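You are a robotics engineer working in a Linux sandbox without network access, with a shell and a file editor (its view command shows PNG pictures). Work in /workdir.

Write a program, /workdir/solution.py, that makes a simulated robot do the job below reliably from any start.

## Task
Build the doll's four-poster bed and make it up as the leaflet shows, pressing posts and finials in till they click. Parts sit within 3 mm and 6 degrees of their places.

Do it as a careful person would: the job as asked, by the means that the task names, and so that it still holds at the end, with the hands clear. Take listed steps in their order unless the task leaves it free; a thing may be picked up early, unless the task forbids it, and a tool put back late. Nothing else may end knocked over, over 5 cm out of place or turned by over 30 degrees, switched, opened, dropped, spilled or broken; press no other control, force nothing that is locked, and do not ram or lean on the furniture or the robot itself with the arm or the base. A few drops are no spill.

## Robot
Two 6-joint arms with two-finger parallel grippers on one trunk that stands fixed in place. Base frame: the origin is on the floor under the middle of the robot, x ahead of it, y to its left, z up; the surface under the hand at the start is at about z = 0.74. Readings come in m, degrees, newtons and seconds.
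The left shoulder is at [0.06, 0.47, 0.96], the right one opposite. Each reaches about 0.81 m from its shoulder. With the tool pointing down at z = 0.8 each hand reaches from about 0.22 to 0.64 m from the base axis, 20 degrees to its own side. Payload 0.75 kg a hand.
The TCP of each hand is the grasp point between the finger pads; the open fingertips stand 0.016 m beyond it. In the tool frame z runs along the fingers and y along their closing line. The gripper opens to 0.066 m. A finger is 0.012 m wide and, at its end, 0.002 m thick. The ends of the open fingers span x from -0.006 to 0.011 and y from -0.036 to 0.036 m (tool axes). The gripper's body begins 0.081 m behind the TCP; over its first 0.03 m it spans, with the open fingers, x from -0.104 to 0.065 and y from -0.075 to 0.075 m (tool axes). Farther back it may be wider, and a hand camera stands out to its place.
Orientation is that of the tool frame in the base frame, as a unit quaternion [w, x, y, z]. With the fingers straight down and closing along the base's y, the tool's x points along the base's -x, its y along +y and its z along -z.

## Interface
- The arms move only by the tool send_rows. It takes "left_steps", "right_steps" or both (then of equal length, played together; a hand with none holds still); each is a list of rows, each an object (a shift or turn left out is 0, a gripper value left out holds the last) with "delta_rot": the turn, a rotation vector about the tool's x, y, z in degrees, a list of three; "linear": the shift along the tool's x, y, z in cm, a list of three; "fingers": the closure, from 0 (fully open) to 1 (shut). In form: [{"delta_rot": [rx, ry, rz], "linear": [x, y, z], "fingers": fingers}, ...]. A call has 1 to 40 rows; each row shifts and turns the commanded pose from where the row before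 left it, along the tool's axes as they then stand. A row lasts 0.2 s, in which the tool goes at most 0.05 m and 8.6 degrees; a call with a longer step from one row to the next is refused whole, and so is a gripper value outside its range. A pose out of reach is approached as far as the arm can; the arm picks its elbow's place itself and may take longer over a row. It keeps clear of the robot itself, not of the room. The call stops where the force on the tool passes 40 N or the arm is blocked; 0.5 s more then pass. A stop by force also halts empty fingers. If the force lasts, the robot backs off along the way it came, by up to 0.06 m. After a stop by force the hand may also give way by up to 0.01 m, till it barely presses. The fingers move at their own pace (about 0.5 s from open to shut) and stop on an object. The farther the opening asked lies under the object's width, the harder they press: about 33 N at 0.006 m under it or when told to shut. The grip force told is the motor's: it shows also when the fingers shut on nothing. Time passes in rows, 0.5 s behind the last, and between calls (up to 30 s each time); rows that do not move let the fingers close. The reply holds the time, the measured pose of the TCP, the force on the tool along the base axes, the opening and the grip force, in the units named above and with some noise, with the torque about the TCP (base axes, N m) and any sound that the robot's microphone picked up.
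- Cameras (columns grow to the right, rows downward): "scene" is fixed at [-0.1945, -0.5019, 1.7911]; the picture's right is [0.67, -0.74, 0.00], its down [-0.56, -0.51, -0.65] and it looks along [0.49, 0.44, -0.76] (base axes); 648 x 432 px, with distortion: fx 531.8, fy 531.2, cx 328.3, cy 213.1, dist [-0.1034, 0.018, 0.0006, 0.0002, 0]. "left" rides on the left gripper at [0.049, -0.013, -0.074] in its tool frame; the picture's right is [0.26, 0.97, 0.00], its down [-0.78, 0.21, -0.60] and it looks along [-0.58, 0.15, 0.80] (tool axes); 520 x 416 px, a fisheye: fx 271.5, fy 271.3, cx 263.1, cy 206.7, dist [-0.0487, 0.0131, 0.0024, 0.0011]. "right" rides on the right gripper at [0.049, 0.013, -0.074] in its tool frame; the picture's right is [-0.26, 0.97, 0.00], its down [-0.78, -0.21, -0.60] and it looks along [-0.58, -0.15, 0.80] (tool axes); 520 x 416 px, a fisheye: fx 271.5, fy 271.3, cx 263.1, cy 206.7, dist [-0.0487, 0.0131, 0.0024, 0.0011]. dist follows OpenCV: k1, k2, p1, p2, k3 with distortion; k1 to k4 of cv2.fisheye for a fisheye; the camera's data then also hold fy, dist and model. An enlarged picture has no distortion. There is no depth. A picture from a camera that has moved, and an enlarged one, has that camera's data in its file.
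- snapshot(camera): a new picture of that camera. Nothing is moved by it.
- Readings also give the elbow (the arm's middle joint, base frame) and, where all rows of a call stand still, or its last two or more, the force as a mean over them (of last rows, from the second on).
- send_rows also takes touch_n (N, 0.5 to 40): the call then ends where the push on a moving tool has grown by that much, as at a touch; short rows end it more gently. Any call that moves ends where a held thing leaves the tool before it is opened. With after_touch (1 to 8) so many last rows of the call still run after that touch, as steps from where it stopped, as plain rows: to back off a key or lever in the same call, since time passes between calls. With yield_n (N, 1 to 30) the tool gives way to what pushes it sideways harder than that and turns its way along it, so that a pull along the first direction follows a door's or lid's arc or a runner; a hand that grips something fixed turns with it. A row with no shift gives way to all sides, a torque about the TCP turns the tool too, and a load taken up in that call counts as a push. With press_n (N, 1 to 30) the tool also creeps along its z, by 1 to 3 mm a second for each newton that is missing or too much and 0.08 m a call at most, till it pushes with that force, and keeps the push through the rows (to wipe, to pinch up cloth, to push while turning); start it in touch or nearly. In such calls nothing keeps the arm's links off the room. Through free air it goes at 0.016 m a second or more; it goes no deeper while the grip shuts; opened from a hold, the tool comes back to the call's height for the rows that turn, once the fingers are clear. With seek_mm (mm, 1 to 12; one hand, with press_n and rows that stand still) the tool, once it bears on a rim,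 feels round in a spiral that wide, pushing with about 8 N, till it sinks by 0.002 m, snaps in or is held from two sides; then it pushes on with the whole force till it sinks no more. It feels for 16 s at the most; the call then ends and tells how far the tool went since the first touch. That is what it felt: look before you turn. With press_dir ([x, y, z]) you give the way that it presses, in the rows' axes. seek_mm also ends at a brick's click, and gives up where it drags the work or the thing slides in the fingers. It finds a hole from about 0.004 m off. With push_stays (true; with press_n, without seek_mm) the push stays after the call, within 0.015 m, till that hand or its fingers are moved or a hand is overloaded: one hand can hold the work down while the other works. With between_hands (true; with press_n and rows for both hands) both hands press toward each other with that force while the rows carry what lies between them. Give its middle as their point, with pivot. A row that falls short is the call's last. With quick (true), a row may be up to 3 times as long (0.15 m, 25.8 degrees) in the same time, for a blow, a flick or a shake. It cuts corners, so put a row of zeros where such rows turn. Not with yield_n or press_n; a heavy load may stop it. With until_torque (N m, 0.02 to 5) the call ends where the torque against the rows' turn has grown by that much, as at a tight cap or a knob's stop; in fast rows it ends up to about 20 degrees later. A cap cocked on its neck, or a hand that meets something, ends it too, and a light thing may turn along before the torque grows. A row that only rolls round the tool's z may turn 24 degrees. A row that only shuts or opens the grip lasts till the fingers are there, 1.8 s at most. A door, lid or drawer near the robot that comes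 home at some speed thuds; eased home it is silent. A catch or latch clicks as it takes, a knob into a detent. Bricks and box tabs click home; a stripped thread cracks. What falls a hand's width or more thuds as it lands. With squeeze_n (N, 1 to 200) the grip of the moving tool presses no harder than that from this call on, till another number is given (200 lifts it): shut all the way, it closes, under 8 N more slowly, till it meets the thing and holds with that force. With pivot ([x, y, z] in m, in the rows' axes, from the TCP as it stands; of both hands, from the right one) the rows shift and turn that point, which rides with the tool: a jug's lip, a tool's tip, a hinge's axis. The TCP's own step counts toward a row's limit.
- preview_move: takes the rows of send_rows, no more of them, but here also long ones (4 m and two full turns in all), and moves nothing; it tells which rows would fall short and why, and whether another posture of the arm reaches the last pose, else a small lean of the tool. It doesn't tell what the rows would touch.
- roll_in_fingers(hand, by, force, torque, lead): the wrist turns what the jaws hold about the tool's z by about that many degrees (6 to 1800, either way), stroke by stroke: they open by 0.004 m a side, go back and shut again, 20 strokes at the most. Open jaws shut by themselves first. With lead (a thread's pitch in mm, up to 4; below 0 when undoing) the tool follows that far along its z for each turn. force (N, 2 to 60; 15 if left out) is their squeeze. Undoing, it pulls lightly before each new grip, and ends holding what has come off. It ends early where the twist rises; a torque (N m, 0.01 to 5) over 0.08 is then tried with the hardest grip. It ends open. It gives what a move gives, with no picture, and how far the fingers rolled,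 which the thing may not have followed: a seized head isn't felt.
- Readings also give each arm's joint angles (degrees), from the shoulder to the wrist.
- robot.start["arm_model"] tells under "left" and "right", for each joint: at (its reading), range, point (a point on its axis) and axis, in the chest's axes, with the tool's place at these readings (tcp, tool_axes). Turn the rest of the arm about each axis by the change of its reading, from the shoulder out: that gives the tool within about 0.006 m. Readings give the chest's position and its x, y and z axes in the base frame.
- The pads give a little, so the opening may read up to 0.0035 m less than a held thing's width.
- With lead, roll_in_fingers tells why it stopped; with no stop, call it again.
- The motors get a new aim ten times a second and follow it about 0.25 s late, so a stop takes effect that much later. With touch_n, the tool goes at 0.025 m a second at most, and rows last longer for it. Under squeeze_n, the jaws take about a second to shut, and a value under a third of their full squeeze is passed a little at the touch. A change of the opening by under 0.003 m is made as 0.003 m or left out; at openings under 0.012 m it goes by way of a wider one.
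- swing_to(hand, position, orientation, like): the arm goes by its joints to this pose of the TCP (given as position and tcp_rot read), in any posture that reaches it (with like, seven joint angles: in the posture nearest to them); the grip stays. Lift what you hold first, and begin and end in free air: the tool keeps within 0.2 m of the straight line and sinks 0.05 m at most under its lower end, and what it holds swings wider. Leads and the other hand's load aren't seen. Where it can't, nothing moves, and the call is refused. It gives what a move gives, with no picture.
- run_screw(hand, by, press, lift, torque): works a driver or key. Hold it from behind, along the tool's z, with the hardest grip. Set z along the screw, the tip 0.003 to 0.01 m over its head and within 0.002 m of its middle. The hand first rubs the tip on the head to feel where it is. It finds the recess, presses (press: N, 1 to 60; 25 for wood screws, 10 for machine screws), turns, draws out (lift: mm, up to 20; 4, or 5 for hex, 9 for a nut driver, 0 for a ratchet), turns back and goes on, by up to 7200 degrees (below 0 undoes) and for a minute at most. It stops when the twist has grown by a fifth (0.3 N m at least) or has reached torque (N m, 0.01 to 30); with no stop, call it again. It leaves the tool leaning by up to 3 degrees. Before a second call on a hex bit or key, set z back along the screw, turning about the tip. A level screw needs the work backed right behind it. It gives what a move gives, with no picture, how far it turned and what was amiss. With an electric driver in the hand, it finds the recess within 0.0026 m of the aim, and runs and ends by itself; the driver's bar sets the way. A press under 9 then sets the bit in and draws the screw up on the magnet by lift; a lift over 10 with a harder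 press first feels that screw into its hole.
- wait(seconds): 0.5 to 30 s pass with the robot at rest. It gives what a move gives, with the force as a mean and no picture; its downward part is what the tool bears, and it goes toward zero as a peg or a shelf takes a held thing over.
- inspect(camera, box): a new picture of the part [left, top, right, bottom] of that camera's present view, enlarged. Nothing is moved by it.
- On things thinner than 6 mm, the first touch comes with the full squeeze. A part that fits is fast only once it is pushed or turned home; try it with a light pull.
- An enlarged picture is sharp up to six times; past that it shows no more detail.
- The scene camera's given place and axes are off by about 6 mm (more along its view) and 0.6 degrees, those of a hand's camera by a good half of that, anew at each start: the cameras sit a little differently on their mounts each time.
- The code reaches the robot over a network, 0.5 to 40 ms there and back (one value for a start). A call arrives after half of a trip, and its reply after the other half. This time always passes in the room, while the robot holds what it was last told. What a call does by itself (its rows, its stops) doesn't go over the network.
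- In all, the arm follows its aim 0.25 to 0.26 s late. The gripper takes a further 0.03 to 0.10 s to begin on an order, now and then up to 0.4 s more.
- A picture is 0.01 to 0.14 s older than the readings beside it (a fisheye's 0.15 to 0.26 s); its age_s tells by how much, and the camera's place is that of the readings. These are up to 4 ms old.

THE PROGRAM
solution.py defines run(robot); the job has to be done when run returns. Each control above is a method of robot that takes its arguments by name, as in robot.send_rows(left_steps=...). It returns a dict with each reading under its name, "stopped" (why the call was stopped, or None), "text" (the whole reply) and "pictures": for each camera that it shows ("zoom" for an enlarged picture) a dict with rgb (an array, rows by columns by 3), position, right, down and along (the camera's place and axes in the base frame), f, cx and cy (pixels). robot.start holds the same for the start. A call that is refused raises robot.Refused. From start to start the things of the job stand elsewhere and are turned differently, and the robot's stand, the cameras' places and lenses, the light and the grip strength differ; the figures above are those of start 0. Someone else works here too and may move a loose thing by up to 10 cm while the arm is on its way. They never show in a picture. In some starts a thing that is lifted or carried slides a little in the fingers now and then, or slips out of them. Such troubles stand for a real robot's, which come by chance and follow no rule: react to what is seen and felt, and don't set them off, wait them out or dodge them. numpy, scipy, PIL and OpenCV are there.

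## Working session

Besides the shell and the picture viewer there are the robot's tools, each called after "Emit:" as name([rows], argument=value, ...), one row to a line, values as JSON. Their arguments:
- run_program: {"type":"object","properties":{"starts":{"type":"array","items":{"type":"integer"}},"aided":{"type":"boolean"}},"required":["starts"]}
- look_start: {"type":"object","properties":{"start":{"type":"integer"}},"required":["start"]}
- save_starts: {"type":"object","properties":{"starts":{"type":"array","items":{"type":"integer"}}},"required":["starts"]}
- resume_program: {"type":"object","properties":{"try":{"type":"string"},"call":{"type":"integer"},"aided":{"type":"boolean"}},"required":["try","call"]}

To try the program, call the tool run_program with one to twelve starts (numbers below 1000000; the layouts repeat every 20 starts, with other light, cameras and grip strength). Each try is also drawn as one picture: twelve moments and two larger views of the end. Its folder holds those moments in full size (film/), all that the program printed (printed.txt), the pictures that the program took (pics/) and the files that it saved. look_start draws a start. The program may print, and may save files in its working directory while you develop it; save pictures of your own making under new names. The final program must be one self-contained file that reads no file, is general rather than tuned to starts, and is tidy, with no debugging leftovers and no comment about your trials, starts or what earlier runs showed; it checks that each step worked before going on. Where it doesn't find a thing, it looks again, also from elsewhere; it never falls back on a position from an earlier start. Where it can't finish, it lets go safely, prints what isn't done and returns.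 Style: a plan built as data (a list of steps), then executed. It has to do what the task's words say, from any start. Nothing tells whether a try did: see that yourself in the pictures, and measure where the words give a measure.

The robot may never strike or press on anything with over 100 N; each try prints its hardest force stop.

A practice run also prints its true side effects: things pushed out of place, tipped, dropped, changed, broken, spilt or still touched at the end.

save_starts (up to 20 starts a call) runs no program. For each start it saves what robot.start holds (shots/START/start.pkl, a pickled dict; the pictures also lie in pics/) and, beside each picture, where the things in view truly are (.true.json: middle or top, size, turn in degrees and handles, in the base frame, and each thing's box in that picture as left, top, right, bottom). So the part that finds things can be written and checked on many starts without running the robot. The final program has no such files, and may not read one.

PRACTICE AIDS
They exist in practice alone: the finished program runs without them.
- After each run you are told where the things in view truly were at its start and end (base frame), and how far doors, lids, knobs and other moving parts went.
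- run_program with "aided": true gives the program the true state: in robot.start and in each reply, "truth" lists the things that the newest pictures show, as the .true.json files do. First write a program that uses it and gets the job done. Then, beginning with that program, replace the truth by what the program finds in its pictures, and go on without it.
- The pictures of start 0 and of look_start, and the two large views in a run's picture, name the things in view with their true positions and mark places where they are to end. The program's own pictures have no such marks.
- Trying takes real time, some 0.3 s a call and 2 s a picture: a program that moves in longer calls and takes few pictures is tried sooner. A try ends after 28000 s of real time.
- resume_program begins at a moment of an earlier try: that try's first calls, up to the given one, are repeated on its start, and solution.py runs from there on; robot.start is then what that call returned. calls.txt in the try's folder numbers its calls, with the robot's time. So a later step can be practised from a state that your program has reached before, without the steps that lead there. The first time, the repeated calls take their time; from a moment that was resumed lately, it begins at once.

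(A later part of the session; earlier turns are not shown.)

```bash
cd /workdir; cat src/d_vision.py src/e_kin.py
```

```text
# ---------------------------------------------------------------- pictures
# Mean and spread of log(R/G), log(G/B) and log brightness of each material, taken against the mat's.
COLOURS = {
    "mat": ((0.0, 0.0, -0.05), (0.04, 0.045, 0.3)),
    "table": ((0.09, 0.09, 0.4), (0.05, 0.06, 0.3)),
    "pine": ((0.30, 0.50, -0.15), (0.07, 0.13, 0.5)),
    "mahogany": ((0.56, 0.45, -0.8), (0.13, 0.17, 0.5)),
    "panel": ((0.52, 0.3, -0.7), (0.14, 0.3, 0.5)),
    "hole": ((0.45, 0.4, -1.8), (0.25, 0.3, 0.55)),
    "brass": ((0.32, 1.0, -0.5), (0.11, 0.33, 0.6)),
    "black": ((0.08, 0.08, -1.5), (0.11, 0.13, 0.5)),
    "ticking": ((0.04, 0.04, 0.2), (0.07, 0.07, 0.35)),
    "linen": ((0.09, 0.07, 0.45), (0.05, 0.06, 0.25)),
    "patchwork": ((0.08, 0.1, 0.35), (0.11, 0.08, 0.3)),
    "rose": ((0.58, -0.03, 0.1), (0.11, 0.08, 0.35)),
}


def tones(rgb):
    logs = np.log(np.asarray(rgb, np.float32) + 6)
    return np.stack([logs[..., 0] - logs[..., 1], logs[..., 1] - logs[..., 2], logs.mean(-1)], -1)


def likeness(tone, material, shade=0):
    """From 0 to 1: how much a tone looks like the material, which may lie in so deep a shade."""
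    mean, spread = COLOURS[material]
    off = tone - mean
    dimmed = np.clip(-off[..., 2:], 0, shade)
    return 1 / (1 + ((((off + dimmed * Z) / spread / (1 + 0.6 * dimmed)) ** 2).sum(-1) / 7) ** 3)


class View:
    """A picture. Its camera's pose on the board is that of the body `camera`."""

    def __init__(self, picture, camera):
        self.camera = camera
        self.rgb = cv2.GaussianBlur(picture["rgb"].astype(np.float32), (0, 0), 0.7)
        self.size = np.array(self.rgb.shape[1::-1])
        self.f = np.array([picture["f"], picture.get("fy", picture["f"])])
        self.c = np.array([picture["cx"], picture["cy"]])
        self.lens = [*picture["dist"][::-1], 1] if picture.get("model") == "fisheye" else None
        self.mat = None

    def reduced(self, factor):
        view = copy.copy(self)
        view.size = np.round(self.size * min(factor, 1)).astype(int)
        view.rgb = cv2.resize(self.rgb, view.size.tolist(), interpolation=cv2.INTER_AREA)
        view.f, view.c = self.f * view.size / self.size, (self.c + 0.5) * view.size / self.size - 0.5
        return view

    def held_still(self):
        """The same picture, with its camera's pose fixed as it is known now."""
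        view = copy.copy(self)
        view.camera = Body(local=self.camera.pose)
        return view

    @property
    def origin(self):
        return self.camera.pose[:3, 3]

    def project(self, points):
        C = apply(inv(self.camera.pose), points)
        if self.lens is None:
            return C[..., :2] / np.maximum(C[..., 2:], 1e-4) * self.f + self.c
        off = np.minimum(np.arctan2(norm(C[..., :2]), C[..., 2]), 1.5)
        return unit(C[..., :2]) * (off * np.polyval(self.lens, off * off))[..., None] * self.f + self.c

    def rays(self, pixels):
        x = (pixels - self.c) / self.f
        off = np.arctan(norm(x))
        for _ in range(0 if self.lens is None else 6):
            off = norm(x) / np.polyval(self.lens, off * off)
        return np.c_[unit(x) * np.sin(off)[:, None], np.cos(off)] @ self.camera.pose[:3, :3].T

    def shows(self, pixels, margin=4):
        inside = (pixels > margin).all(-1) & (pixels < self.size - 1 - margin).all(-1)
        return inside if self.lens is None else inside & (norm(pixels - self.c) < self.f[0] - margin)

    def colour(self, pixels):
        pixels = pixels.astype(np.float32)
        return cv2.remap(self.rgb, pixels[..., 0], pixels[..., 1], cv2.INTER_LINEAR, borderMode=cv2.BORDER_REPLICATE)

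    def tone(self, pixels):
        return tones(self.colour(pixels)) - self.mat

    def balance(self, bodies, known=None):
        """Take the mat's tone from the picture; `known` is its tone in this camera's earlier ones."""
        grid = np.stack(np.meshgrid(*[np.linspace(5, s - 6, 48) for s in self.size]), -1).reshape(-1, 2)
        grid = grid[self.shows(grid)]
        tone = tones(self.colour(grid[None])[0])
        material = cast(bodies, self.origin, self.rays(grid))[1]
        if known is None:
            greys = tone[(material == "mat") & (tone[:, 2] > 4) & (norm(tone[:, :2]) < 0.25)]
            if len(greys) >= 20:
                bluest = greys[np.argsort(greys[:, :2].sum(1))[:len(greys) // 2]]
                self.mat = np.median(bluest, 0)
            return
        levels = []
        for name, offset in (("mat", 0), ("pine", -0.05)):
            mean, spread = COLOURS[name]
            fits = (material == name) & (norm((tone - known - mean)[:, :2] / spread[:2]) < 1.5) & (tone[:, 2] > 3.9)
            levels = np.r_[levels, tone[fits, 2] - offset]
        self.mat = np.r_[known[:2], np.median(levels) if len(levels) >= 20 else known[2]]


def outline(view, bodies, fitted, spacing):
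    """Points on the edges of the fitted bodies that this view should show, and what lies on their two sides."""
    origin, found = view.origin, []
    for number, body in enumerate(bodies):
        if body not in fitted:
            continue
        local = apply(inv(body.pose), origin)
        for solid in body.solids:
            facing = np.einsum("esk,ek->es", solid.sides, local - solid.ends[:, 0]) > 0
            crease = facing.all(1) & ((solid.sides[:, 0] * solid.sides[:, 1]).sum(1) < 0.5)
            ends = apply(body.pose, solid.ends[(facing[:, 0] != facing[:, 1]) | crease])
            along = ends[:, 1] - ends[:, 0]
            sight = ends.mean(1) - origin
            counts = norm(np.cross(along, unit(sight))) / norm(sight) * view.f[0] / spacing + 1e-9
            marks = np.arange(0.5, counts.sum())
            i = np.searchsorted(np.cumsum(counts), marks)
            share = (np.cumsum(counts)[i] - marks) / counts[i]
            found.append(np.c_[ends[i, 1] - share[:, None] * along[i], unit(along[i]), np.full(len(i), number)])
    found = np.concatenate(found)
    found = found[view.shows(view.project(found[:, :3]), 6)]
    points, pixels = found[:, :3], view.project(found[:, :3])
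    normals = unit(view.project(points + 1e-4 * found[:, 3:6]) - pixels)[:, ::-1] * [1, -1]
    probes = np.concatenate([pixels + k * normals for k in (-2, 2, -0.1, 0.1)])
    depth, material, face, _ = (a.reshape(4, len(points), *a.shape[1:]) for a in cast(bodies, origin, view.rays(probes)))
    beyond = depth[2:] - norm(points - origin)
    good = (beyond.min(0) > -2 * MM) & (np.abs(beyond).min(0) < 2 * MM) & (material[:2] == material[2:]).all(0)
    for a, b in ((0, 1), (2, 3)):
        good &= (material[a] != material[b]) | ((face[a] * face[b]).sum(1) < 0.5)
    return points[good], pixels[good], normals[good], material[:2, good], found[good, 6].astype(int)


def find_edges(view, pixels, normals, materials, reach):
    """How far along its normal each edge lies in the picture, and how sure that is (0 to 1)."""
    steps = np.arange(-reach - 2.5, reach + 2.6, 0.5)
    line = pixels[:, None] + steps[:, None] * normals[:, None]
    along = (normals[:, ::-1] * [1, -1])[:, None]
    profile = np.mean([view.colour(line + k * along) for k in (-1.5, 0, 1.5)], 0)
    slope = norm(profile[:, 2:] - profile[:, :-2])
    tone = tones(profile) - view.mat
    match = np.ones((2, *tone.shape[:2]))
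    for side, name in itertools.product((0, 1), set(materials.ravel()) & set(COLOURS)):
        rows = materials[side] == name
        match[side, rows] = likeness(tone[rows], name, 0.8)
    before, after = match[0, :, :-10], match[1, :, 10:]
    plain = np.isin(materials, ("", "mat", "table", "brink"))[:, :, None]
    agree = np.maximum(before, 0.25 * plain[0]) * np.maximum(after, 0.25 * plain[1])
    agree *= view.shows(line[:, 5:-5], 3)
    for side, shift in ((0, slice(None, -10)), (1, slice(10, None))):
        expected = np.isin(materials[side], ("black", "hole", "mahogany", "panel"))[:, None]
        agree *= np.where(expected, 1, 1 - 0.6 * likeness(tone[:, shift], "black"))
    left, middle, right = slope[:, 3:-5], slope[:, 4:-4], slope[:, 5:-3]
    sure = agree * ((middle > left) & (middle >= right)) * middle ** 2 / (middle ** 2 + 60)
    best = (sure * np.sqrt(middle) * np.exp(-(steps[5:-5] / reach) ** 2)).argmax(1)
    a, b, c, sure = (v[np.arange(len(best)), best] for v in (left, middle, right, sure))
    sure = sure * np.where(materials[0] == materials[1], 0.4, 1)
    return steps[5:-5][best] + np.clip(0.25 * (a - c) / np.minimum(a - 2 * b + c, -1e-6), -0.5, 0.5), sure


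def fit(views, bodies, fitted, unknowns, reaches):
    """Move the unknown poses till the fitted bodies' edges lie on those in the pictures.

    unknowns maps a body to the covariance of its present pose; reaches are the search widths in
    degrees, round by round. Gives each unknown's new covariance, and for each fitted body the
    number of its edge points that were found and that were looked for.
    """
    nodes = list(unknowns)
    prior = {node: node.local for node in nodes}
    stiffness = block_diag(*(np.linalg.inv(unknowns[node]) for node in nodes))
    for width in np.radians(reaches):
        found = [np.zeros((0, len(stiffness) + 4))]
        for view in (view.reduced(7 / (width * view.f[0])) for view in views):
            reach = max(width * view.f[0], 2.5)
            points, pixels, normals, materials, owner = outline(view, bodies, fitted, 4)
            if not len(points):
                continue
            offset, sure = find_edges(view, pixels, normals, materials, reach)
            push = np.stack([((view.project(points + 1e-5 * e) - pixels) * normals).sum(1) for e in np.eye(3)], 1) * 1e5
            columns = [offset, sure, owner, np.full(len(points), reach)]
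            for node in nodes:
                moves = np.array([body.rides_on(node) for body in bodies])[owner] - 1.0 * view.camera.rides_on(node)
                axes = node.parent.pose[:3, :3] if node.parent else np.eye(3)
                columns.append(moves[:, None] * np.c_[push @ axes, np.cross(points - node.pose[:3, 3], push) @ axes])
            found.append(np.column_stack(columns))
        found = np.concatenate(found)
        (offsets, weights, owners, reach), rows = found[:, :4].T, found[:, 4:]
        pull = stiffness @ np.concatenate([gap(node.local, prior[node]) for node in nodes])
        step = np.zeros(len(pull))
        for share in np.geomspace(0.7, 0.2, 5):
            scale = np.maximum(share * reach, 0.7)
            weight = weights / (1 + ((offsets - rows @ step) / scale) ** 2) ** 2 / (1 + scale ** 2) / 2
            information = rows.T @ (rows * weight[:, None]) + stiffness
            step = np.linalg.solve(information, rows.T @ (weight * offsets) + pull)
        for k, node in enumerate(nodes):
            node.local = nudged(node.local, step[6 * k:6 * k + 6])
    hits = (np.abs(offsets - rows @ step) < np.maximum(0.35 * reach, 1.2)) & (weights > 0.12)
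    counts = {body: (int(hits[owners == n].sum()), int((owners == n).sum()))
              for n, body in enumerate(bodies) if body in fitted}
    covariance = np.linalg.inv(information)
    return {node: covariance[6 * k:6 * k + 6, 6 * k:6 * k + 6] for k, node in enumerate(nodes)}, counts


# ---------------------------------------------------------------- the arms' geometry
# Joints: waist, shoulder, elbow, forearm roll, wrist pitch, wrist roll; in radians, about z or y of the link before.
HANDS = ("left", "right")
SHOULDERS = {"left": np.array([0.06, 0.47, 0.96]), "right": np.array([0.06, -0.47, 0.96])}
AXES = np.array([Z, Y, Y, Z, Y, Z])
LINKS = np.array([[0, 0, 0], [0.0595, 0, 0.3], [0, 0, 0.2], [0, 0, 0.1], [0, 0, 0.0697], [0, 0, 0.13]])
LIMITS = np.radians([[-85, 85], [-60, 68], [19, 165], [-160, 160], [9, 122], [-170, 170]])
LINK_MASSES = np.array([0, 0.79, 0.32, 0.41, 0.12, 0.71])


def link_frames(hand, q):
    """For each joint, the pose of its link in the base frame; the last is the tool's."""
    frames, p, R = [], SHOULDERS[hand], np.eye(3)
    for axis, link, c, s in zip(AXES, LINKS, np.cos(q), np.sin(q)):
        R = R @ (np.array([[c, 0, s], [0, 1, 0], [-s, 0, c]]) if axis[1] else np.array([[c, -s, 0], [s, c, 0], [0, 0, 1]]))
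        frames.append(frame(p, R))
        p = p + R @ link
    return np.array([*frames, frame(p, R)])


def chain(hand, q):
    """The joints' points and axes, and the tool's pose, in the base frame."""
    frames = link_frames(hand, q)
    return frames[:6, :3, 3], np.einsum("jab,jb->ja", frames[:6, :3, :3], AXES), frames[6]


def tool_pose(hand, q):
    return link_frames(hand, q)[6]


def jacobian(hand, q):
    points, axes, tool = chain(hand, q)
    return np.r_[np.cross(axes, tool[:3, 3] - points).T, axes.T]


def gravity_torques(hand, q):
    points, axes, tool = chain(hand, q)
    ends = np.r_[points[1:], [tool[:3, 3] - 0.04 * tool[:3, 2]]]
    middles = 0.35 * points + 0.65 * ends
    return np.array([axes[j] @ np.cross(LINK_MASSES[j:] @ (middles[j:] - points[j]), -9.81 * Z) for j in range(6)])


def joints_for(hand, T):
    """The joint angles for one tool pose or an array of them; NaN where it is too far."""
    x, y, h = np.moveaxis(T[..., :3, 3] - (LINKS[4, 2] + LINKS[5, 2]) * T[..., :3, 2] - SHOULDERS[hand], -1, 0)
    upper, fore, kink = norm(LINKS[1]), LINKS[2, 2] + LINKS[3, 2], np.arctan2(LINKS[1, 0], LINKS[1, 2])
    cosine = (x * x + y * y + h * h - upper ** 2 - fore ** 2) / (2 * upper * fore)
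    waist, fold = np.arctan2(y, x), np.arccos(np.where(np.abs(cosine) > 1, np.nan, cosine))
    lean = np.arctan2(np.hypot(x, y), h) - np.arctan2(fore * np.sin(fold), upper + fore * cosine)
    c, s, cw, sw = np.cos(lean + fold), np.sin(lean + fold), np.cos(waist), np.sin(waist)
    forearm = np.stack([c * cw, c * sw, -s, -sw, cw, 0 * c, s * cw, s * sw, c], -1).reshape(*np.shape(c), 3, 3)
    W = forearm @ T[..., :3, :3]
    return np.stack([waist, lean - kink, fold + kink, np.arctan2(W[..., 1, 2], W[..., 0, 2]),
                     np.arccos(np.clip(W[..., 2, 2], -1, 1)), np.arctan2(W[..., 2, 1], -W[..., 2, 0])], -1)


def slack(q):
    """How many degrees the joints have left to their limits; below 0 where out of reach."""
    return np.degrees(np.nan_to_num(np.minimum(q - LIMITS[:, 0], LIMITS[:, 1] - q), nan=-1.0).min(-1))


# The hand, in mm of the tool's frame.
TIP, PADS = np.array([3.4, 0, 16]) * MM, np.array([3.2, 0, 12]) * MM
FULL_OPENING = 66 * MM


def camera_mount(hand):
    a = 1 if hand == "left" else -1
    axes = np.c_[[a * 0.256, 0.9666, 0], [-0.776, a * 0.206, -0.597], [-0.577, a * 0.153, 0.802]]
    return frame(np.array([48.8, -a * 13, -74.2]) * MM, Rotation.from_matrix(axes).as_matrix())


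def finger_solids(side):
    """A shut finger's tip and its root."""
    sections = [(16, -1.54, 8.34, -0.13, 1.73), (-28, -17.56, 16.92, 4.39, 21.58), (-33, -19.4, 17.9, 4.9, 23.5),
                (-50, -27, 28, 6.7, 26.3), (-81, -21, 21, 7.5, 28)]
    corners = [[(x, side * y, s[0]) for x in s[1:3] for y in s[3:]] for s in sections]
    return [Solid(np.concatenate(corners[:2]), "black"), Solid(np.concatenate(corners[1:]), "black")]


@functools.cache
def palm_solids(hand):
    """What lies behind the fingers, with some mm to spare: rail, motor, the two cameras."""
    side = -13 if hand == "left" else 13
    mount = [(-36, -112), (-36, -138), (-78, -143), (-119, -121), (-107, -90), (-70, -106)]
    cube = [(20, -94), (50, -100), (71, -82), (60, -66), (38, -79), (20, -84)]
    return [box((-26, 26), (-79, 79), (-104, -77), "black"), box((-41, 35), (-34, 34), (-104, -80), "black"),
            box((-41, 30), (-38, 38), (-215, -104), "black"),
            Solid([(x, y, z) for x, z in mount for y in (-27, 27)], "black"),
            Solid([(x, y, z) for x, z in cube for y in about(side, 14)], "black")]


def hand_figure(hand, T, opening):
    """The bodies of a hand at this pose: two fingers and the palm."""
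    return [*(Body(FINGERS[side], T @ frame(side * opening / 2 * Y)) for side in SIDES), Body(palm_solids(hand), T)]


FINGERS = {side: finger_solids(side) for side in SIDES}
LIMB_SOLIDS = {1: [box((-30, 85), (-52, 52), (-30, 330), "black")], 2: [box((-28, 28), (-42, 42), (-30, 320), "black")]}
```

```bash
cd /workdir; cat src/f_arm.py src/g_find.py
```

```text
# ---------------------------------------------------------------- an arm: what it reads, where it is, how it moves
class Trouble(Exception):
    """Something did not go as meant."""


class Offsets:
    """How the tool's true pose on the board follows from the joint readings; learnt from the pictures.

    The state holds five errors for each joint (fixed, by load, two by angle, and one that holds only
    near the present posture), then nudges of the arm's foot and of the tool.
    """
    NEARBY = np.radians(0.2)

    def __init__(self, hand):
        self.hand, self.base = hand, np.eye(4)
        self.state, self.posture = np.zeros(42), np.zeros(6)
        joints = np.radians(np.r_[[2] * 6, 0, 0.12, 0.3, 0.4, 0.4, 0.1, [0.3] * 12])
        self.covariance = block_diag(np.diag(joints ** 2), np.eye(6) * self.NEARBY ** 2,
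                                     spread((12, 12, 6), (0.3, 0.3, 1)), spread(0.5, 0.4))

    def fading(self, q):
        return np.r_[np.ones(24), np.full(6, np.exp(-norm(q - self.posture) / np.radians(40))), np.ones(12)]

    def terms(self, q):
        return np.hstack([np.diag(t) for t in (np.ones(6), gravity_torques(self.hand, q), np.sin(q), np.cos(q), np.ones(6))])

    def foot(self):
        shoulder = frame(SHOULDERS[self.hand])
        return self.base @ nudged(shoulder, self.state[30:36]) @ inv(shoulder)

    def joint_errors(self, q):
        return self.terms(q) @ (self.state * self.fading(q))[:30]

    def pose(self, q):
        return self.foot() @ tool_pose(self.hand, q + self.joint_errors(q)) @ nudged(np.eye(4), self.state[36:])

    def rough_joints(self, T):
        return joints_for(self.hand, inv(self.foot()) @ T @ inv(nudged(np.eye(4), self.state[36:])))

    def joints(self, T):
        q = rough = self.rough_joints(T)
        for _ in range(3):
            q = rough - self.joint_errors(q)
        return q

    def linearised(self, q):
        T, fading = tool_pose(self.hand, q), self.fading(q)
        lever = np.eye(6)
        lever[:3, 3:] = np.cross(np.eye(3), T[:3, 3] - SHOULDERS[self.hand]).T
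        effect = np.c_[jacobian(self.hand, q) @ self.terms(q), lever, block_diag(T[:3, :3], T[:3, :3])]
        effect = block_diag(self.base[:3, :3], self.base[:3, :3]) @ effect
        return effect, self.covariance * np.outer(fading, fading) + np.diag((1 - fading ** 2) * self.NEARBY ** 2)

    def doubt(self, q):
        """The covariance of the pose at these readings."""
        effect, covariance = self.linearised(q)
        return effect @ covariance @ effect.T + spread(0.15, 0.03)

    def learn(self, q, pose, doubt):
        """Take in that the pictures narrowed the pose at these readings to this, with that covariance."""
        prior = self.doubt(q)
        effect, covariance = self.linearised(q)
        gain = covariance @ effect.T @ np.linalg.inv(prior)
        self.state, self.posture = self.state * self.fading(q), q
        for _ in range(2):
            self.state = self.state + gain @ gap(self.pose(q), pose)
        self.covariance = covariance - gain @ (prior - doubt) @ gain.T * 0.98


class Lead:
    """How far each joint's command has to lie ahead of it, against sag and friction; learnt while moving."""

    def __init__(self, hand):
        self.hand = hand
        self.state = np.radians([0] * 6 + [0, 0.16, 0.15, 0.15, 0.15, 0] + [0.35, 0.67, 0.48, 0.17, 0.15, 0.27])
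        self.covariance = np.diag(np.radians(np.repeat([0.1, 0.06, 0.1], 6)) ** 2)

    def terms(self, q, way):
        return np.c_[np.eye(6), np.diag(-gravity_torques(self.hand, q)), np.diag(way + np.zeros(6))]

    def at(self, q, way):
        return self.terms(q, way) @ self.state

    def scatter(self, q):
        """The covariance with which the joints take a new command."""
        to_joints = np.linalg.inv(jacobian(self.hand, q))
        return to_joints @ spread(0.33, 0.14) @ to_joints.T + np.radians(0.03) ** 2 * np.eye(6)

    def learn(self, q, aim, way, travel):
        drift = np.radians(np.repeat([0.01 + 0.08 * min(travel, 1), 0, 0.005 + 0.03 * min(travel, 1)], 6))
        self.covariance += np.diag(drift ** 2)
        moved = way != 0
        terms = self.terms(q, way)[moved]
        gain = self.covariance @ terms.T @ np.linalg.inv(terms @ self.covariance @ terms.T + self.scatter(q)[moved][:, moved])
        self.state += gain @ np.clip((aim - q)[moved] - terms @ self.state, *np.radians([-0.6, 0.6]))
        self.covariance -= gain @ terms @ self.covariance
        self.state[12:] = np.maximum(self.state[12:], np.radians(0.05))


class Arm:
    STIFFNESS = np.degrees([3.0, 4.6, 4.0, 1.0, 1.9, 0.5])
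    DRAWS = np.random.default_rng(0).standard_normal((100, 6))

    def __init__(self, robot, hand):
        self.robot, self.hand, self.side = robot, hand, 1 if hand == "left" else -1
        self.signs = np.where(AXES[:, 2] == 1, -self.side, 1)
        self.offsets, self.lead = Offsets(hand), Lead(hand)
        self.tool = Body(palm_solids(hand))
        self.camera = Body(local=camera_mount(hand), parent=self.tool)
        self.whole, self.mat_tone = View(robot.start["pictures"][hand], self.camera), None
        self.tips = [Body(FINGERS[side][:1], parent=self.tool) for side in SIDES]
        roots = [Body(FINGERS[side][1:], parent=tip) for side, tip in zip(SIDES, self.tips)]
        self.bodies = [self.tool, *self.tips, *roots]
        self.other, self.held, self.clicked, self.aim = None, None, False, None
        self.read(robot.start)

    def read(self, reply):
        """Take the readings: the joints are refined by the tool's position, which is given more finely."""
        q = np.radians(np.delete(reply[self.hand + "_joint angles"], 2)) * self.signs
        miss = reply[self.hand + "_position"] - tool_pose(self.hand, q)[:3, 3]
        J = jacobian(self.hand, q)[:3]
        self.q = q + J.T @ np.linalg.solve(J @ J.T + 0.1 ** 2 * np.eye(3), miss)
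        self.opening = reply[self.hand + "_width"]
        self.update()

    def update(self):
        self.tool.local = self.offsets.pose(self.q)
        for side, tip in zip(SIDES, self.tips):
            tip.local = frame(side * self.opening / 2 * Y)

    def call(self, control, **arguments):
        reply = control(**arguments)
        self.read(reply)
        self.other.read(reply)
        self.clicked |= "click" in reply["text"]
        return reply

    @property
    def pose(self):
        return self.tool.local

    def doubt(self):
        return self.offsets.doubt(self.q)

    def learn(self, doubt):
        self.offsets.learn(self.q, self.pose, doubt)
        self.update()

    def limbs(self, q):
        frames = self.offsets.foot() @ link_frames(self.hand, q + self.offsets.joint_errors(q))
        return [Body(solids, frames[j]) for j, solids in LIMB_SOLIDS.items()]

    def figure(self, q):
        """The bodies of the arm and of what it holds, as they would stand at these joint angles."""
        T = self.offsets.pose(q)
        bodies = hand_figure(self.hand, T, self.opening) + self.limbs(q)
        return bodies + [Body(self.held.solids, T @ self.held.local)] if self.held else bodies

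    def take_command(self):
        """Set the command to where the arm stands, so that it is known again."""
        aim = self.q + self.lead.at(self.q, 0)
        T = tool_pose(self.hand, aim)
        x, y, z, w = Rotation.from_matrix(T[:3, :3]).as_quat().tolist()
        self.call(self.robot.swing_to, hand=self.hand, position=T[:3, 3].tolist(), orientation=[w, x, y, z],
                  like=np.insert(np.degrees(aim) * self.signs, 2, 0).tolist())
        self.aim = aim

    def send(self, aims, rest=1):
        """Take the command through these joint angles, a row for each, or more where they lie far apart."""
        rows = []
        for aim in np.clip(aims, LIMITS[:, 0] - np.radians(3), LIMITS[:, 1] + np.radians(2)):
            for count in itertools.count(1):
                poses = [tool_pose(self.hand, q) for q in np.linspace(self.aim, aim, count + 1)]
                steps = [inv(A) @ B for A, B in zip(poses, poses[1:])]
                if all(norm(D[:3, 3]) < 0.048 and norm(rotvec(D)) < np.radians(8.4) for D in steps):
                    break
            rows += [{"linear": (100 * D[:3, 3]).tolist(), "delta_rot": np.degrees(rotvec(D)).tolist()} for D in steps]
            self.aim = aim
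        rows += [{} for _ in range(rest)]
        for start in range(0, len(rows), 40):
            reply = self.call(self.robot.send_rows, **{self.hand + "_steps": rows[start:start + 40]})
            if reply["stopped"]:
                self.take_command()
                raise Trouble(f"the {self.hand} arm stopped: {reply['stopped']}")

    def follow(self, path, free=True):
        """Move the joints through these angles. Moves in free air teach the lead."""
        start, anchor, way, aims = self.q, self.q, np.zeros(6), []
        for q in path:
            going = np.abs(q - anchor) > np.radians(0.03)
            way, anchor = np.where(going, np.sign(q - anchor), way), np.where(going, q, anchor)
            aims.append(q + self.lead.at(q, way))
        self.send(aims)
        if free:
            self.lead.learn(self.q, self.aim, way, norm(self.q - start))

    def straight(self, T, step):
        """Joint angles along the straight way to a pose on the board."""
        way = gap(self.pose, T)
        count = int(max(norm(way[:3]), 0.2 * norm(way[3:])) / step) + 1
        path = np.array([self.offsets.joints(nudged(self.pose, way * k / count)) for k in range(1, count + 1)])
        if slack(path).min() < -3:
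            raise Trouble(f"the {self.hand} arm cannot reach there")
        return path

    def move(self, T, step=8 * MM, free=True):
        self.follow(self.straight(T, step), free)

    def jacobian_at(self, point):
        """How the joints move a point of the tool (in its frame), in the board's axes."""
        J = jacobian(self.hand, self.q + self.offsets.joint_errors(self.q))
        J = block_diag(self.offsets.base[:3, :3], self.offsets.base[:3, :3]) @ J
        J[:3] += np.cross(J[3:].T, self.pose[:3, :3] @ point).T
        return J

    def settle(self, T, point, size, within, tries=6):
        """Bring a point of the tool (in its frame) to where it lies in pose T; gives the miss that is left.

        A turn counts as the shift that it gives at this size, and height counts less than the level directions.
        Of all sets of joints, that one is moved which friction and scatter leave the best chance.
        """
        weights = np.array([1, 1, 0.4, size, size, size])
        for attempt in range(tries + 1):
            miss = weights * gap(self.pose @ frame(point), T @ frame(point))
            if norm(miss) < within or attempt == tries:
                return norm(miss)
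            J = weights[:, None] * self.jacobian_at(point)
            noise = self.DRAWS @ np.linalg.cholesky(self.lead.scatter(self.q) + np.radians(0.04) ** 2 * np.eye(6)).T
            play, options = self.lead.state[12:], []
            for use, share in itertools.product(list(itertools.product((0, 1), repeat=6))[1:], (0.6, 1)):
                A = J * use
                step = share * np.linalg.solve(A.T @ A + 0.015 ** 2 * np.eye(6), A.T @ miss)
                command = step + np.sign(step) * (np.abs(step) > np.radians(0.03)) * play + noise
                options.append((norm(miss - (command - np.clip(command, -play, play)) @ J.T).mean(), step))
            self.follow([self.q + min(options, key=lambda option: option[0])[1]])

    def press(self, T, point, force):
        """Bear on pose T, so that a point of the tool (in its frame) pushes with this force."""
        q = self.offsets.joints(T)
        if slack(q) < -3:
            raise Trouble(f"the {self.hand} arm cannot press there")
        aim = q + self.lead.at(q, 0) + self.jacobian_at(point)[:3].T @ force / self.STIFFNESS
        count = int(norm(self.jacobian_at(point)[:3] @ (aim - self.aim)) / (3 * MM)) + 1
        self.send(np.linspace(self.aim, aim, count + 1)[1:], rest=3)

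    def relax(self):
        """Take the load off, staying where the arm is."""
        self.send(np.linspace(self.aim, self.q + self.lead.at(self.q, 0), 4)[1:])

    def grip(self, opening, squeeze=200):
        rows = [{"fingers": float(np.clip(1 - opening / FULL_OPENING, 0, 1))}]
        self.call(self.robot.send_rows, **{self.hand + "_steps": rows}, squeeze_n=squeeze)

    def picture(self, box=None):
        if box is None:
            reply = self.robot.snapshot(camera=self.hand)
        else:
            reply = self.robot.inspect(camera=self.hand, box=[int(edge) for edge in box])
        return View(next(iter(reply["pictures"].values())), self.camera)

    def close_up(self, points, margin=10):
        """A picture that is enlarged round these points of the board."""
        size = self.whole.size
        pixels = np.clip(self.whole.project(points), 0, size)
        half = np.clip(np.ptp(pixels, axis=0) / 2 + margin, 40, 170)
        half = np.maximum(half, 0.7 * half.max())
        middle = np.clip((pixels.min(0) + pixels.max(0)) / 2, half, size - half)
        return self.picture(np.r_[middle - half, middle + half])


# ---------------------------------------------------------------- finding things whose place is not known
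CELL = 1.6 * MM
GROUNDS = ("mat", "table", "brink")
ROUGHLY, CLOSELY = (4, 3, 2, 1.2, 0.7, 0.4), (1.3, 0.7, 0.35, 0.2)


def edge_field(image):
    """Each edge's strength, pointing at twice its angle, so that its two ways agree."""
    dx, dy = (cv2.Sobel(image, cv2.CV_32F, *order, scale=1 / 8).reshape(*image.shape[:2], -1) for order in ((1, 0), (0, 1)))
    return np.stack([(dx * dx - dy * dy).sum(-1), (2 * dx * dy).sum(-1)], -1)


class Overhead:
    """A square of a picture, laid flat on the board, with the bodies that are known blanked out."""

    def __init__(self, view, bodies, centre, half):
        self.eye, self.centre, self.cells = view.origin, np.r_[centre[:2], 0], int(half / CELL)
        steps = np.arange(-self.cells, self.cells + 1) * CELL
        points = self.centre + np.stack([*np.meshgrid(steps, steps), np.zeros((len(steps),) * 2)], -1)
        view = view.reduced(1.5 * norm(self.centre - self.eye) / CELL / view.f[0])
        pixels = view.project(points)
        self.tone = view.tone(pixels).astype(np.float32)
        material = cast(bodies, self.eye, unit(points[::2, ::2] - self.eye).reshape(-1, 3))[1].reshape(self.cells + 1, -1)
        material = material.repeat(2, 0).repeat(2, 1)[:-1, :-1]
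        self.free = view.shows(pixels) & ndimage.binary_erosion(np.isin(material, GROUNDS), border_value=1)
        self.ground = material
        field = edge_field(self.tone * np.float32([2, 1.5, 1]))
        self.edges = field / (norm(field) + 0.06 ** 2)[..., None]
        ripple = cv2.medianBlur(np.abs(self.tone[..., 2] - cv2.GaussianBlur(self.tone[..., 2], (0, 0), 1.2)), 5)
        self.striped = 1 - 1 / (1 + (ndimage.grey_opening(ripple, 9) / 0.012) ** 4)

    def looks_like(self, material):
        grain = {"ticking": self.striped, "linen": 1 - self.striped, "mat": 1 - self.striped, "table": 1 - self.striped}
        return likeness(self.tone, material) * grain.get(material, 1)

    def draw(self, solids, pose, reach, value):
        """A picture of this size round the middle, with each solid filled with its value."""
        image = np.zeros((2 * reach + 1,) * 2, np.uint8)
        for solid in sorted(solids, key=lambda solid: apply(pose, solid.points)[:, 2].max()):
            points = apply(pose, solid.points)
            flat = self.eye + (points - self.eye) * (self.eye[2] / (self.eye[2] - points[:, 2:]))
            cells = (flat - self.centre)[:, :2] / CELL + reach
            cv2.fillConvexPoly(image, cv2.convexHull((16 * cells).astype(np.int32)), value(solid), shift=4)
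        return image

    def blank(self, body):
        self.free &= cv2.dilate(self.draw(body.solids, body.pose, self.cells, lambda solid: 1), np.ones((3, 3))) == 0

    def search(self, solids, rest, yaws, count):
        """The likeliest poses of these solids, lying as in `rest` and turned by any of the yaws, with their scores."""
        solids = [solid for solid in solids if solid.material != "hole"]
        corners = apply(rest, np.concatenate([solid.points for solid in solids]))
        middle = (corners.min(0) + corners.max(0)) / 2

        def pose_at(spot, yaw):
            return frame(self.eye + (spot - self.eye) * (1 - middle[2] / self.eye[2]), turn(Z, yaw)) @ shifted(rest, -middle)

        materials = sorted({solid.material for solid in solids})
        ground = np.where(self.ground == "mat", self.looks_like("mat"), self.looks_like("table"))
        inner = sum(ndimage.binary_erosion(self.free & (self.ground == name), iterations=2) for name in GROUNDS)
        maps = [cv2.GaussianBlur((self.edges[..., k] * inner).astype(np.float32), (0, 0), 1.2) for k in (0, 1)]
        maps += [((self.looks_like(material) - 0.5 * ground) * self.free).astype(np.float32) for material in materials]
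        reach, scores = int(1.2 * norm(corners - middle).max() / CELL) + 4, []
        for yaw in yaws:
            stencil = self.draw(solids, pose_at(self.centre, yaw), reach, lambda solid: materials.index(solid.material) + 1)
            shape = (stencil > 0).astype(np.float32)
            rim = cv2.dilate(shape, np.ones((7, 7))) - cv2.dilate(shape, np.ones((3, 3)))
            edges = edge_field(cv2.GaussianBlur(shape, (0, 0), 0.8))
            kernels = [1.5 * edges[..., k] / norm(edges).sum() for k in (0, 1)]
            kernels += [(own / max(own.sum(), 1) - 0.6 * rim / rim.sum()) / len(materials)
                        for own in (stencil == k + 1 for k in range(len(materials)))]
            scores.append(sum(cv2.filter2D(a, -1, b.astype(np.float32), borderType=cv2.BORDER_CONSTANT)
                              for a, b in zip(maps, kernels)))
        best, turned_by = np.max(scores, 0), np.argmax(scores, 0)
        peaks = np.argwhere(best == ndimage.maximum_filter(best, max(reach // 2, 9)))
        peaks = peaks[np.argsort(-best[tuple(peaks.T)])[:count]]
        return [(best[i, j], pose_at(self.centre + CELL * np.array([j - self.cells, i - self.cells, 0]), yaws[turned_by[i, j]]))
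                for i, j in peaks]


class Part(Body):
    """A piece of the kit. `doubt` is the covariance of its local pose, `merit` how well it was last seen."""

    def __init__(self, kind, pose=np.eye(4)):
        super().__init__(SHAPES[kind], pose)
        self.kind, self.doubt, self.merit, self.placed = kind, spread(1, 1), 0, False
        self.corners = np.concatenate([solid.points for solid in self.solids])
        self.middle = (self.corners.min(0) + self.corners.max(0)) / 2

    @property
    def centre(self):
        return apply(self.pose, self.middle)

    def unsure(self, mm, degrees):
        """A covariance for the part's pose, from how far it may be shifted, and turned about its middle or the grip."""
        pivot = PADS - self.local[:3, 3] if self.parent else self.local[:3, :3] @ self.middle
        lever = np.eye(6)
        lever[:3, 3:] = np.cross(np.eye(3), pivot)
        return lever @ spread(mm, degrees) @ lever.T


def colour_match(view, bodies, part):
    """How well the picture's colours fit the part where it should show, and on how many points."""
    pixels = view.project(apply(part.pose, part.corners))
    grid = np.stack(np.meshgrid(*np.linspace(pixels.min(0), pixels.max(0), 24).T), -1).reshape(-1, 2)
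    grid = grid[view.shows(grid)]
    if not len(grid):
        return 0, 0
    _, material, _, owner = cast(bodies, view.origin, view.rays(grid))
    tone, own = view.tone(grid[None])[0], owner == bodies.index(part)
    return sum(likeness(tone[own & (material == name)], name).sum() for name in set(material[own])), own.sum()


def merit(views, bodies, part, counts):
    """From 0 to 1: how well the pictures bear out that the part is there."""
    hits, total = counts[part]
    match, points = np.sum([colour_match(view, bodies, part) for view in views], 0)
    return hits / (total + 3) * (0.5 + 0.5 * match / (points + 1))


def best_fit(views, bodies, part, starts, reaches):
    """Fit a part from each of several (pose, spread in mm, spread in degrees, weight), and leave it at the best."""
    bodies, results = [*(body for body in bodies if body is not part), part], []
    for part.local, mm, degrees, weight in starts:
        doubts, counts = fit(views, bodies, [part], {part: part.unsure(mm, degrees)}, reaches)
        results.append((weight * merit(views, bodies, part, counts), part.local, doubts[part]))
    part.merit, part.local, part.doubt = max(results, key=lambda result: result[0])


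def ways_to_lie(part, pose, eye):
    """Starts for fitting a part that was seen about here: on the mat, on the table, or leaning between them."""
    middle, corners = apply(pose, part.middle), apply(pose, part.corners)
    beyond = (np.abs(corners[:, :2]) - BOARD_HALF).max(0)
    lowered = (middle - eye) / (eye - middle)[2] * -TABLE_Z * MM
    poses = [pose, frame(middle, turn(Z, 180)) @ shifted(pose, -middle)] if KINDS[part.kind].lopsided else [pose]
    starts = []
    for start in poses:
        if (np.abs(middle[:2]) < BOARD_HALF + 6 * MM).all():
            starts.append((start, (5, 5, 0.3), (0.5, 0.5, 12), 1))
        if (np.abs(middle[:2]) > BOARD_HALF).any():
            starts.append((shifted(start, lowered), (5, 5, 0.3), (0.5, 0.5, 12), 1))
        if (np.abs(middle[:2]) > BOARD_HALF - 7 * MM).any():
            outward = np.sign(middle) * np.eye(3)[beyond.argmax()]
            for tilt in np.degrees(np.array([1, 2]) * -TABLE_Z * MM / np.ptp(corners @ outward)):
                leaning = frame(middle + 0.4 * lowered, turn(np.cross(Z, outward), min(tilt, 45))) @ shifted(start, -middle)
                starts.append((leaning, (5, 5, 2), 8, 0.95))
    return starts


def detect(view, overhead, bodies, kind, count):
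    """Up to so many parts of this kind that a picture shows, the likeliest first."""
    yaws = range(0, KINDS[kind].yaw_period, KINDS[kind].yaw_step)
    seen = [entry for rest in KINDS[kind].rests for entry in overhead.search(SHAPES[kind], rest, yaws, count + 1)]
    found = []
    for score, pose in sorted(seen, key=lambda entry: -entry[0])[:count + 1]:
        if score > 0.6:
            part = Part(kind)
            best_fit([view], bodies, part, ways_to_lie(part, pose, view.origin), (1.5, 1, 0.6, 0.35))
            part.merit *= score
            found.append(part)
    return sorted((part for part in found if part.merit > 0.3), key=lambda part: -part.merit)[:count]
```

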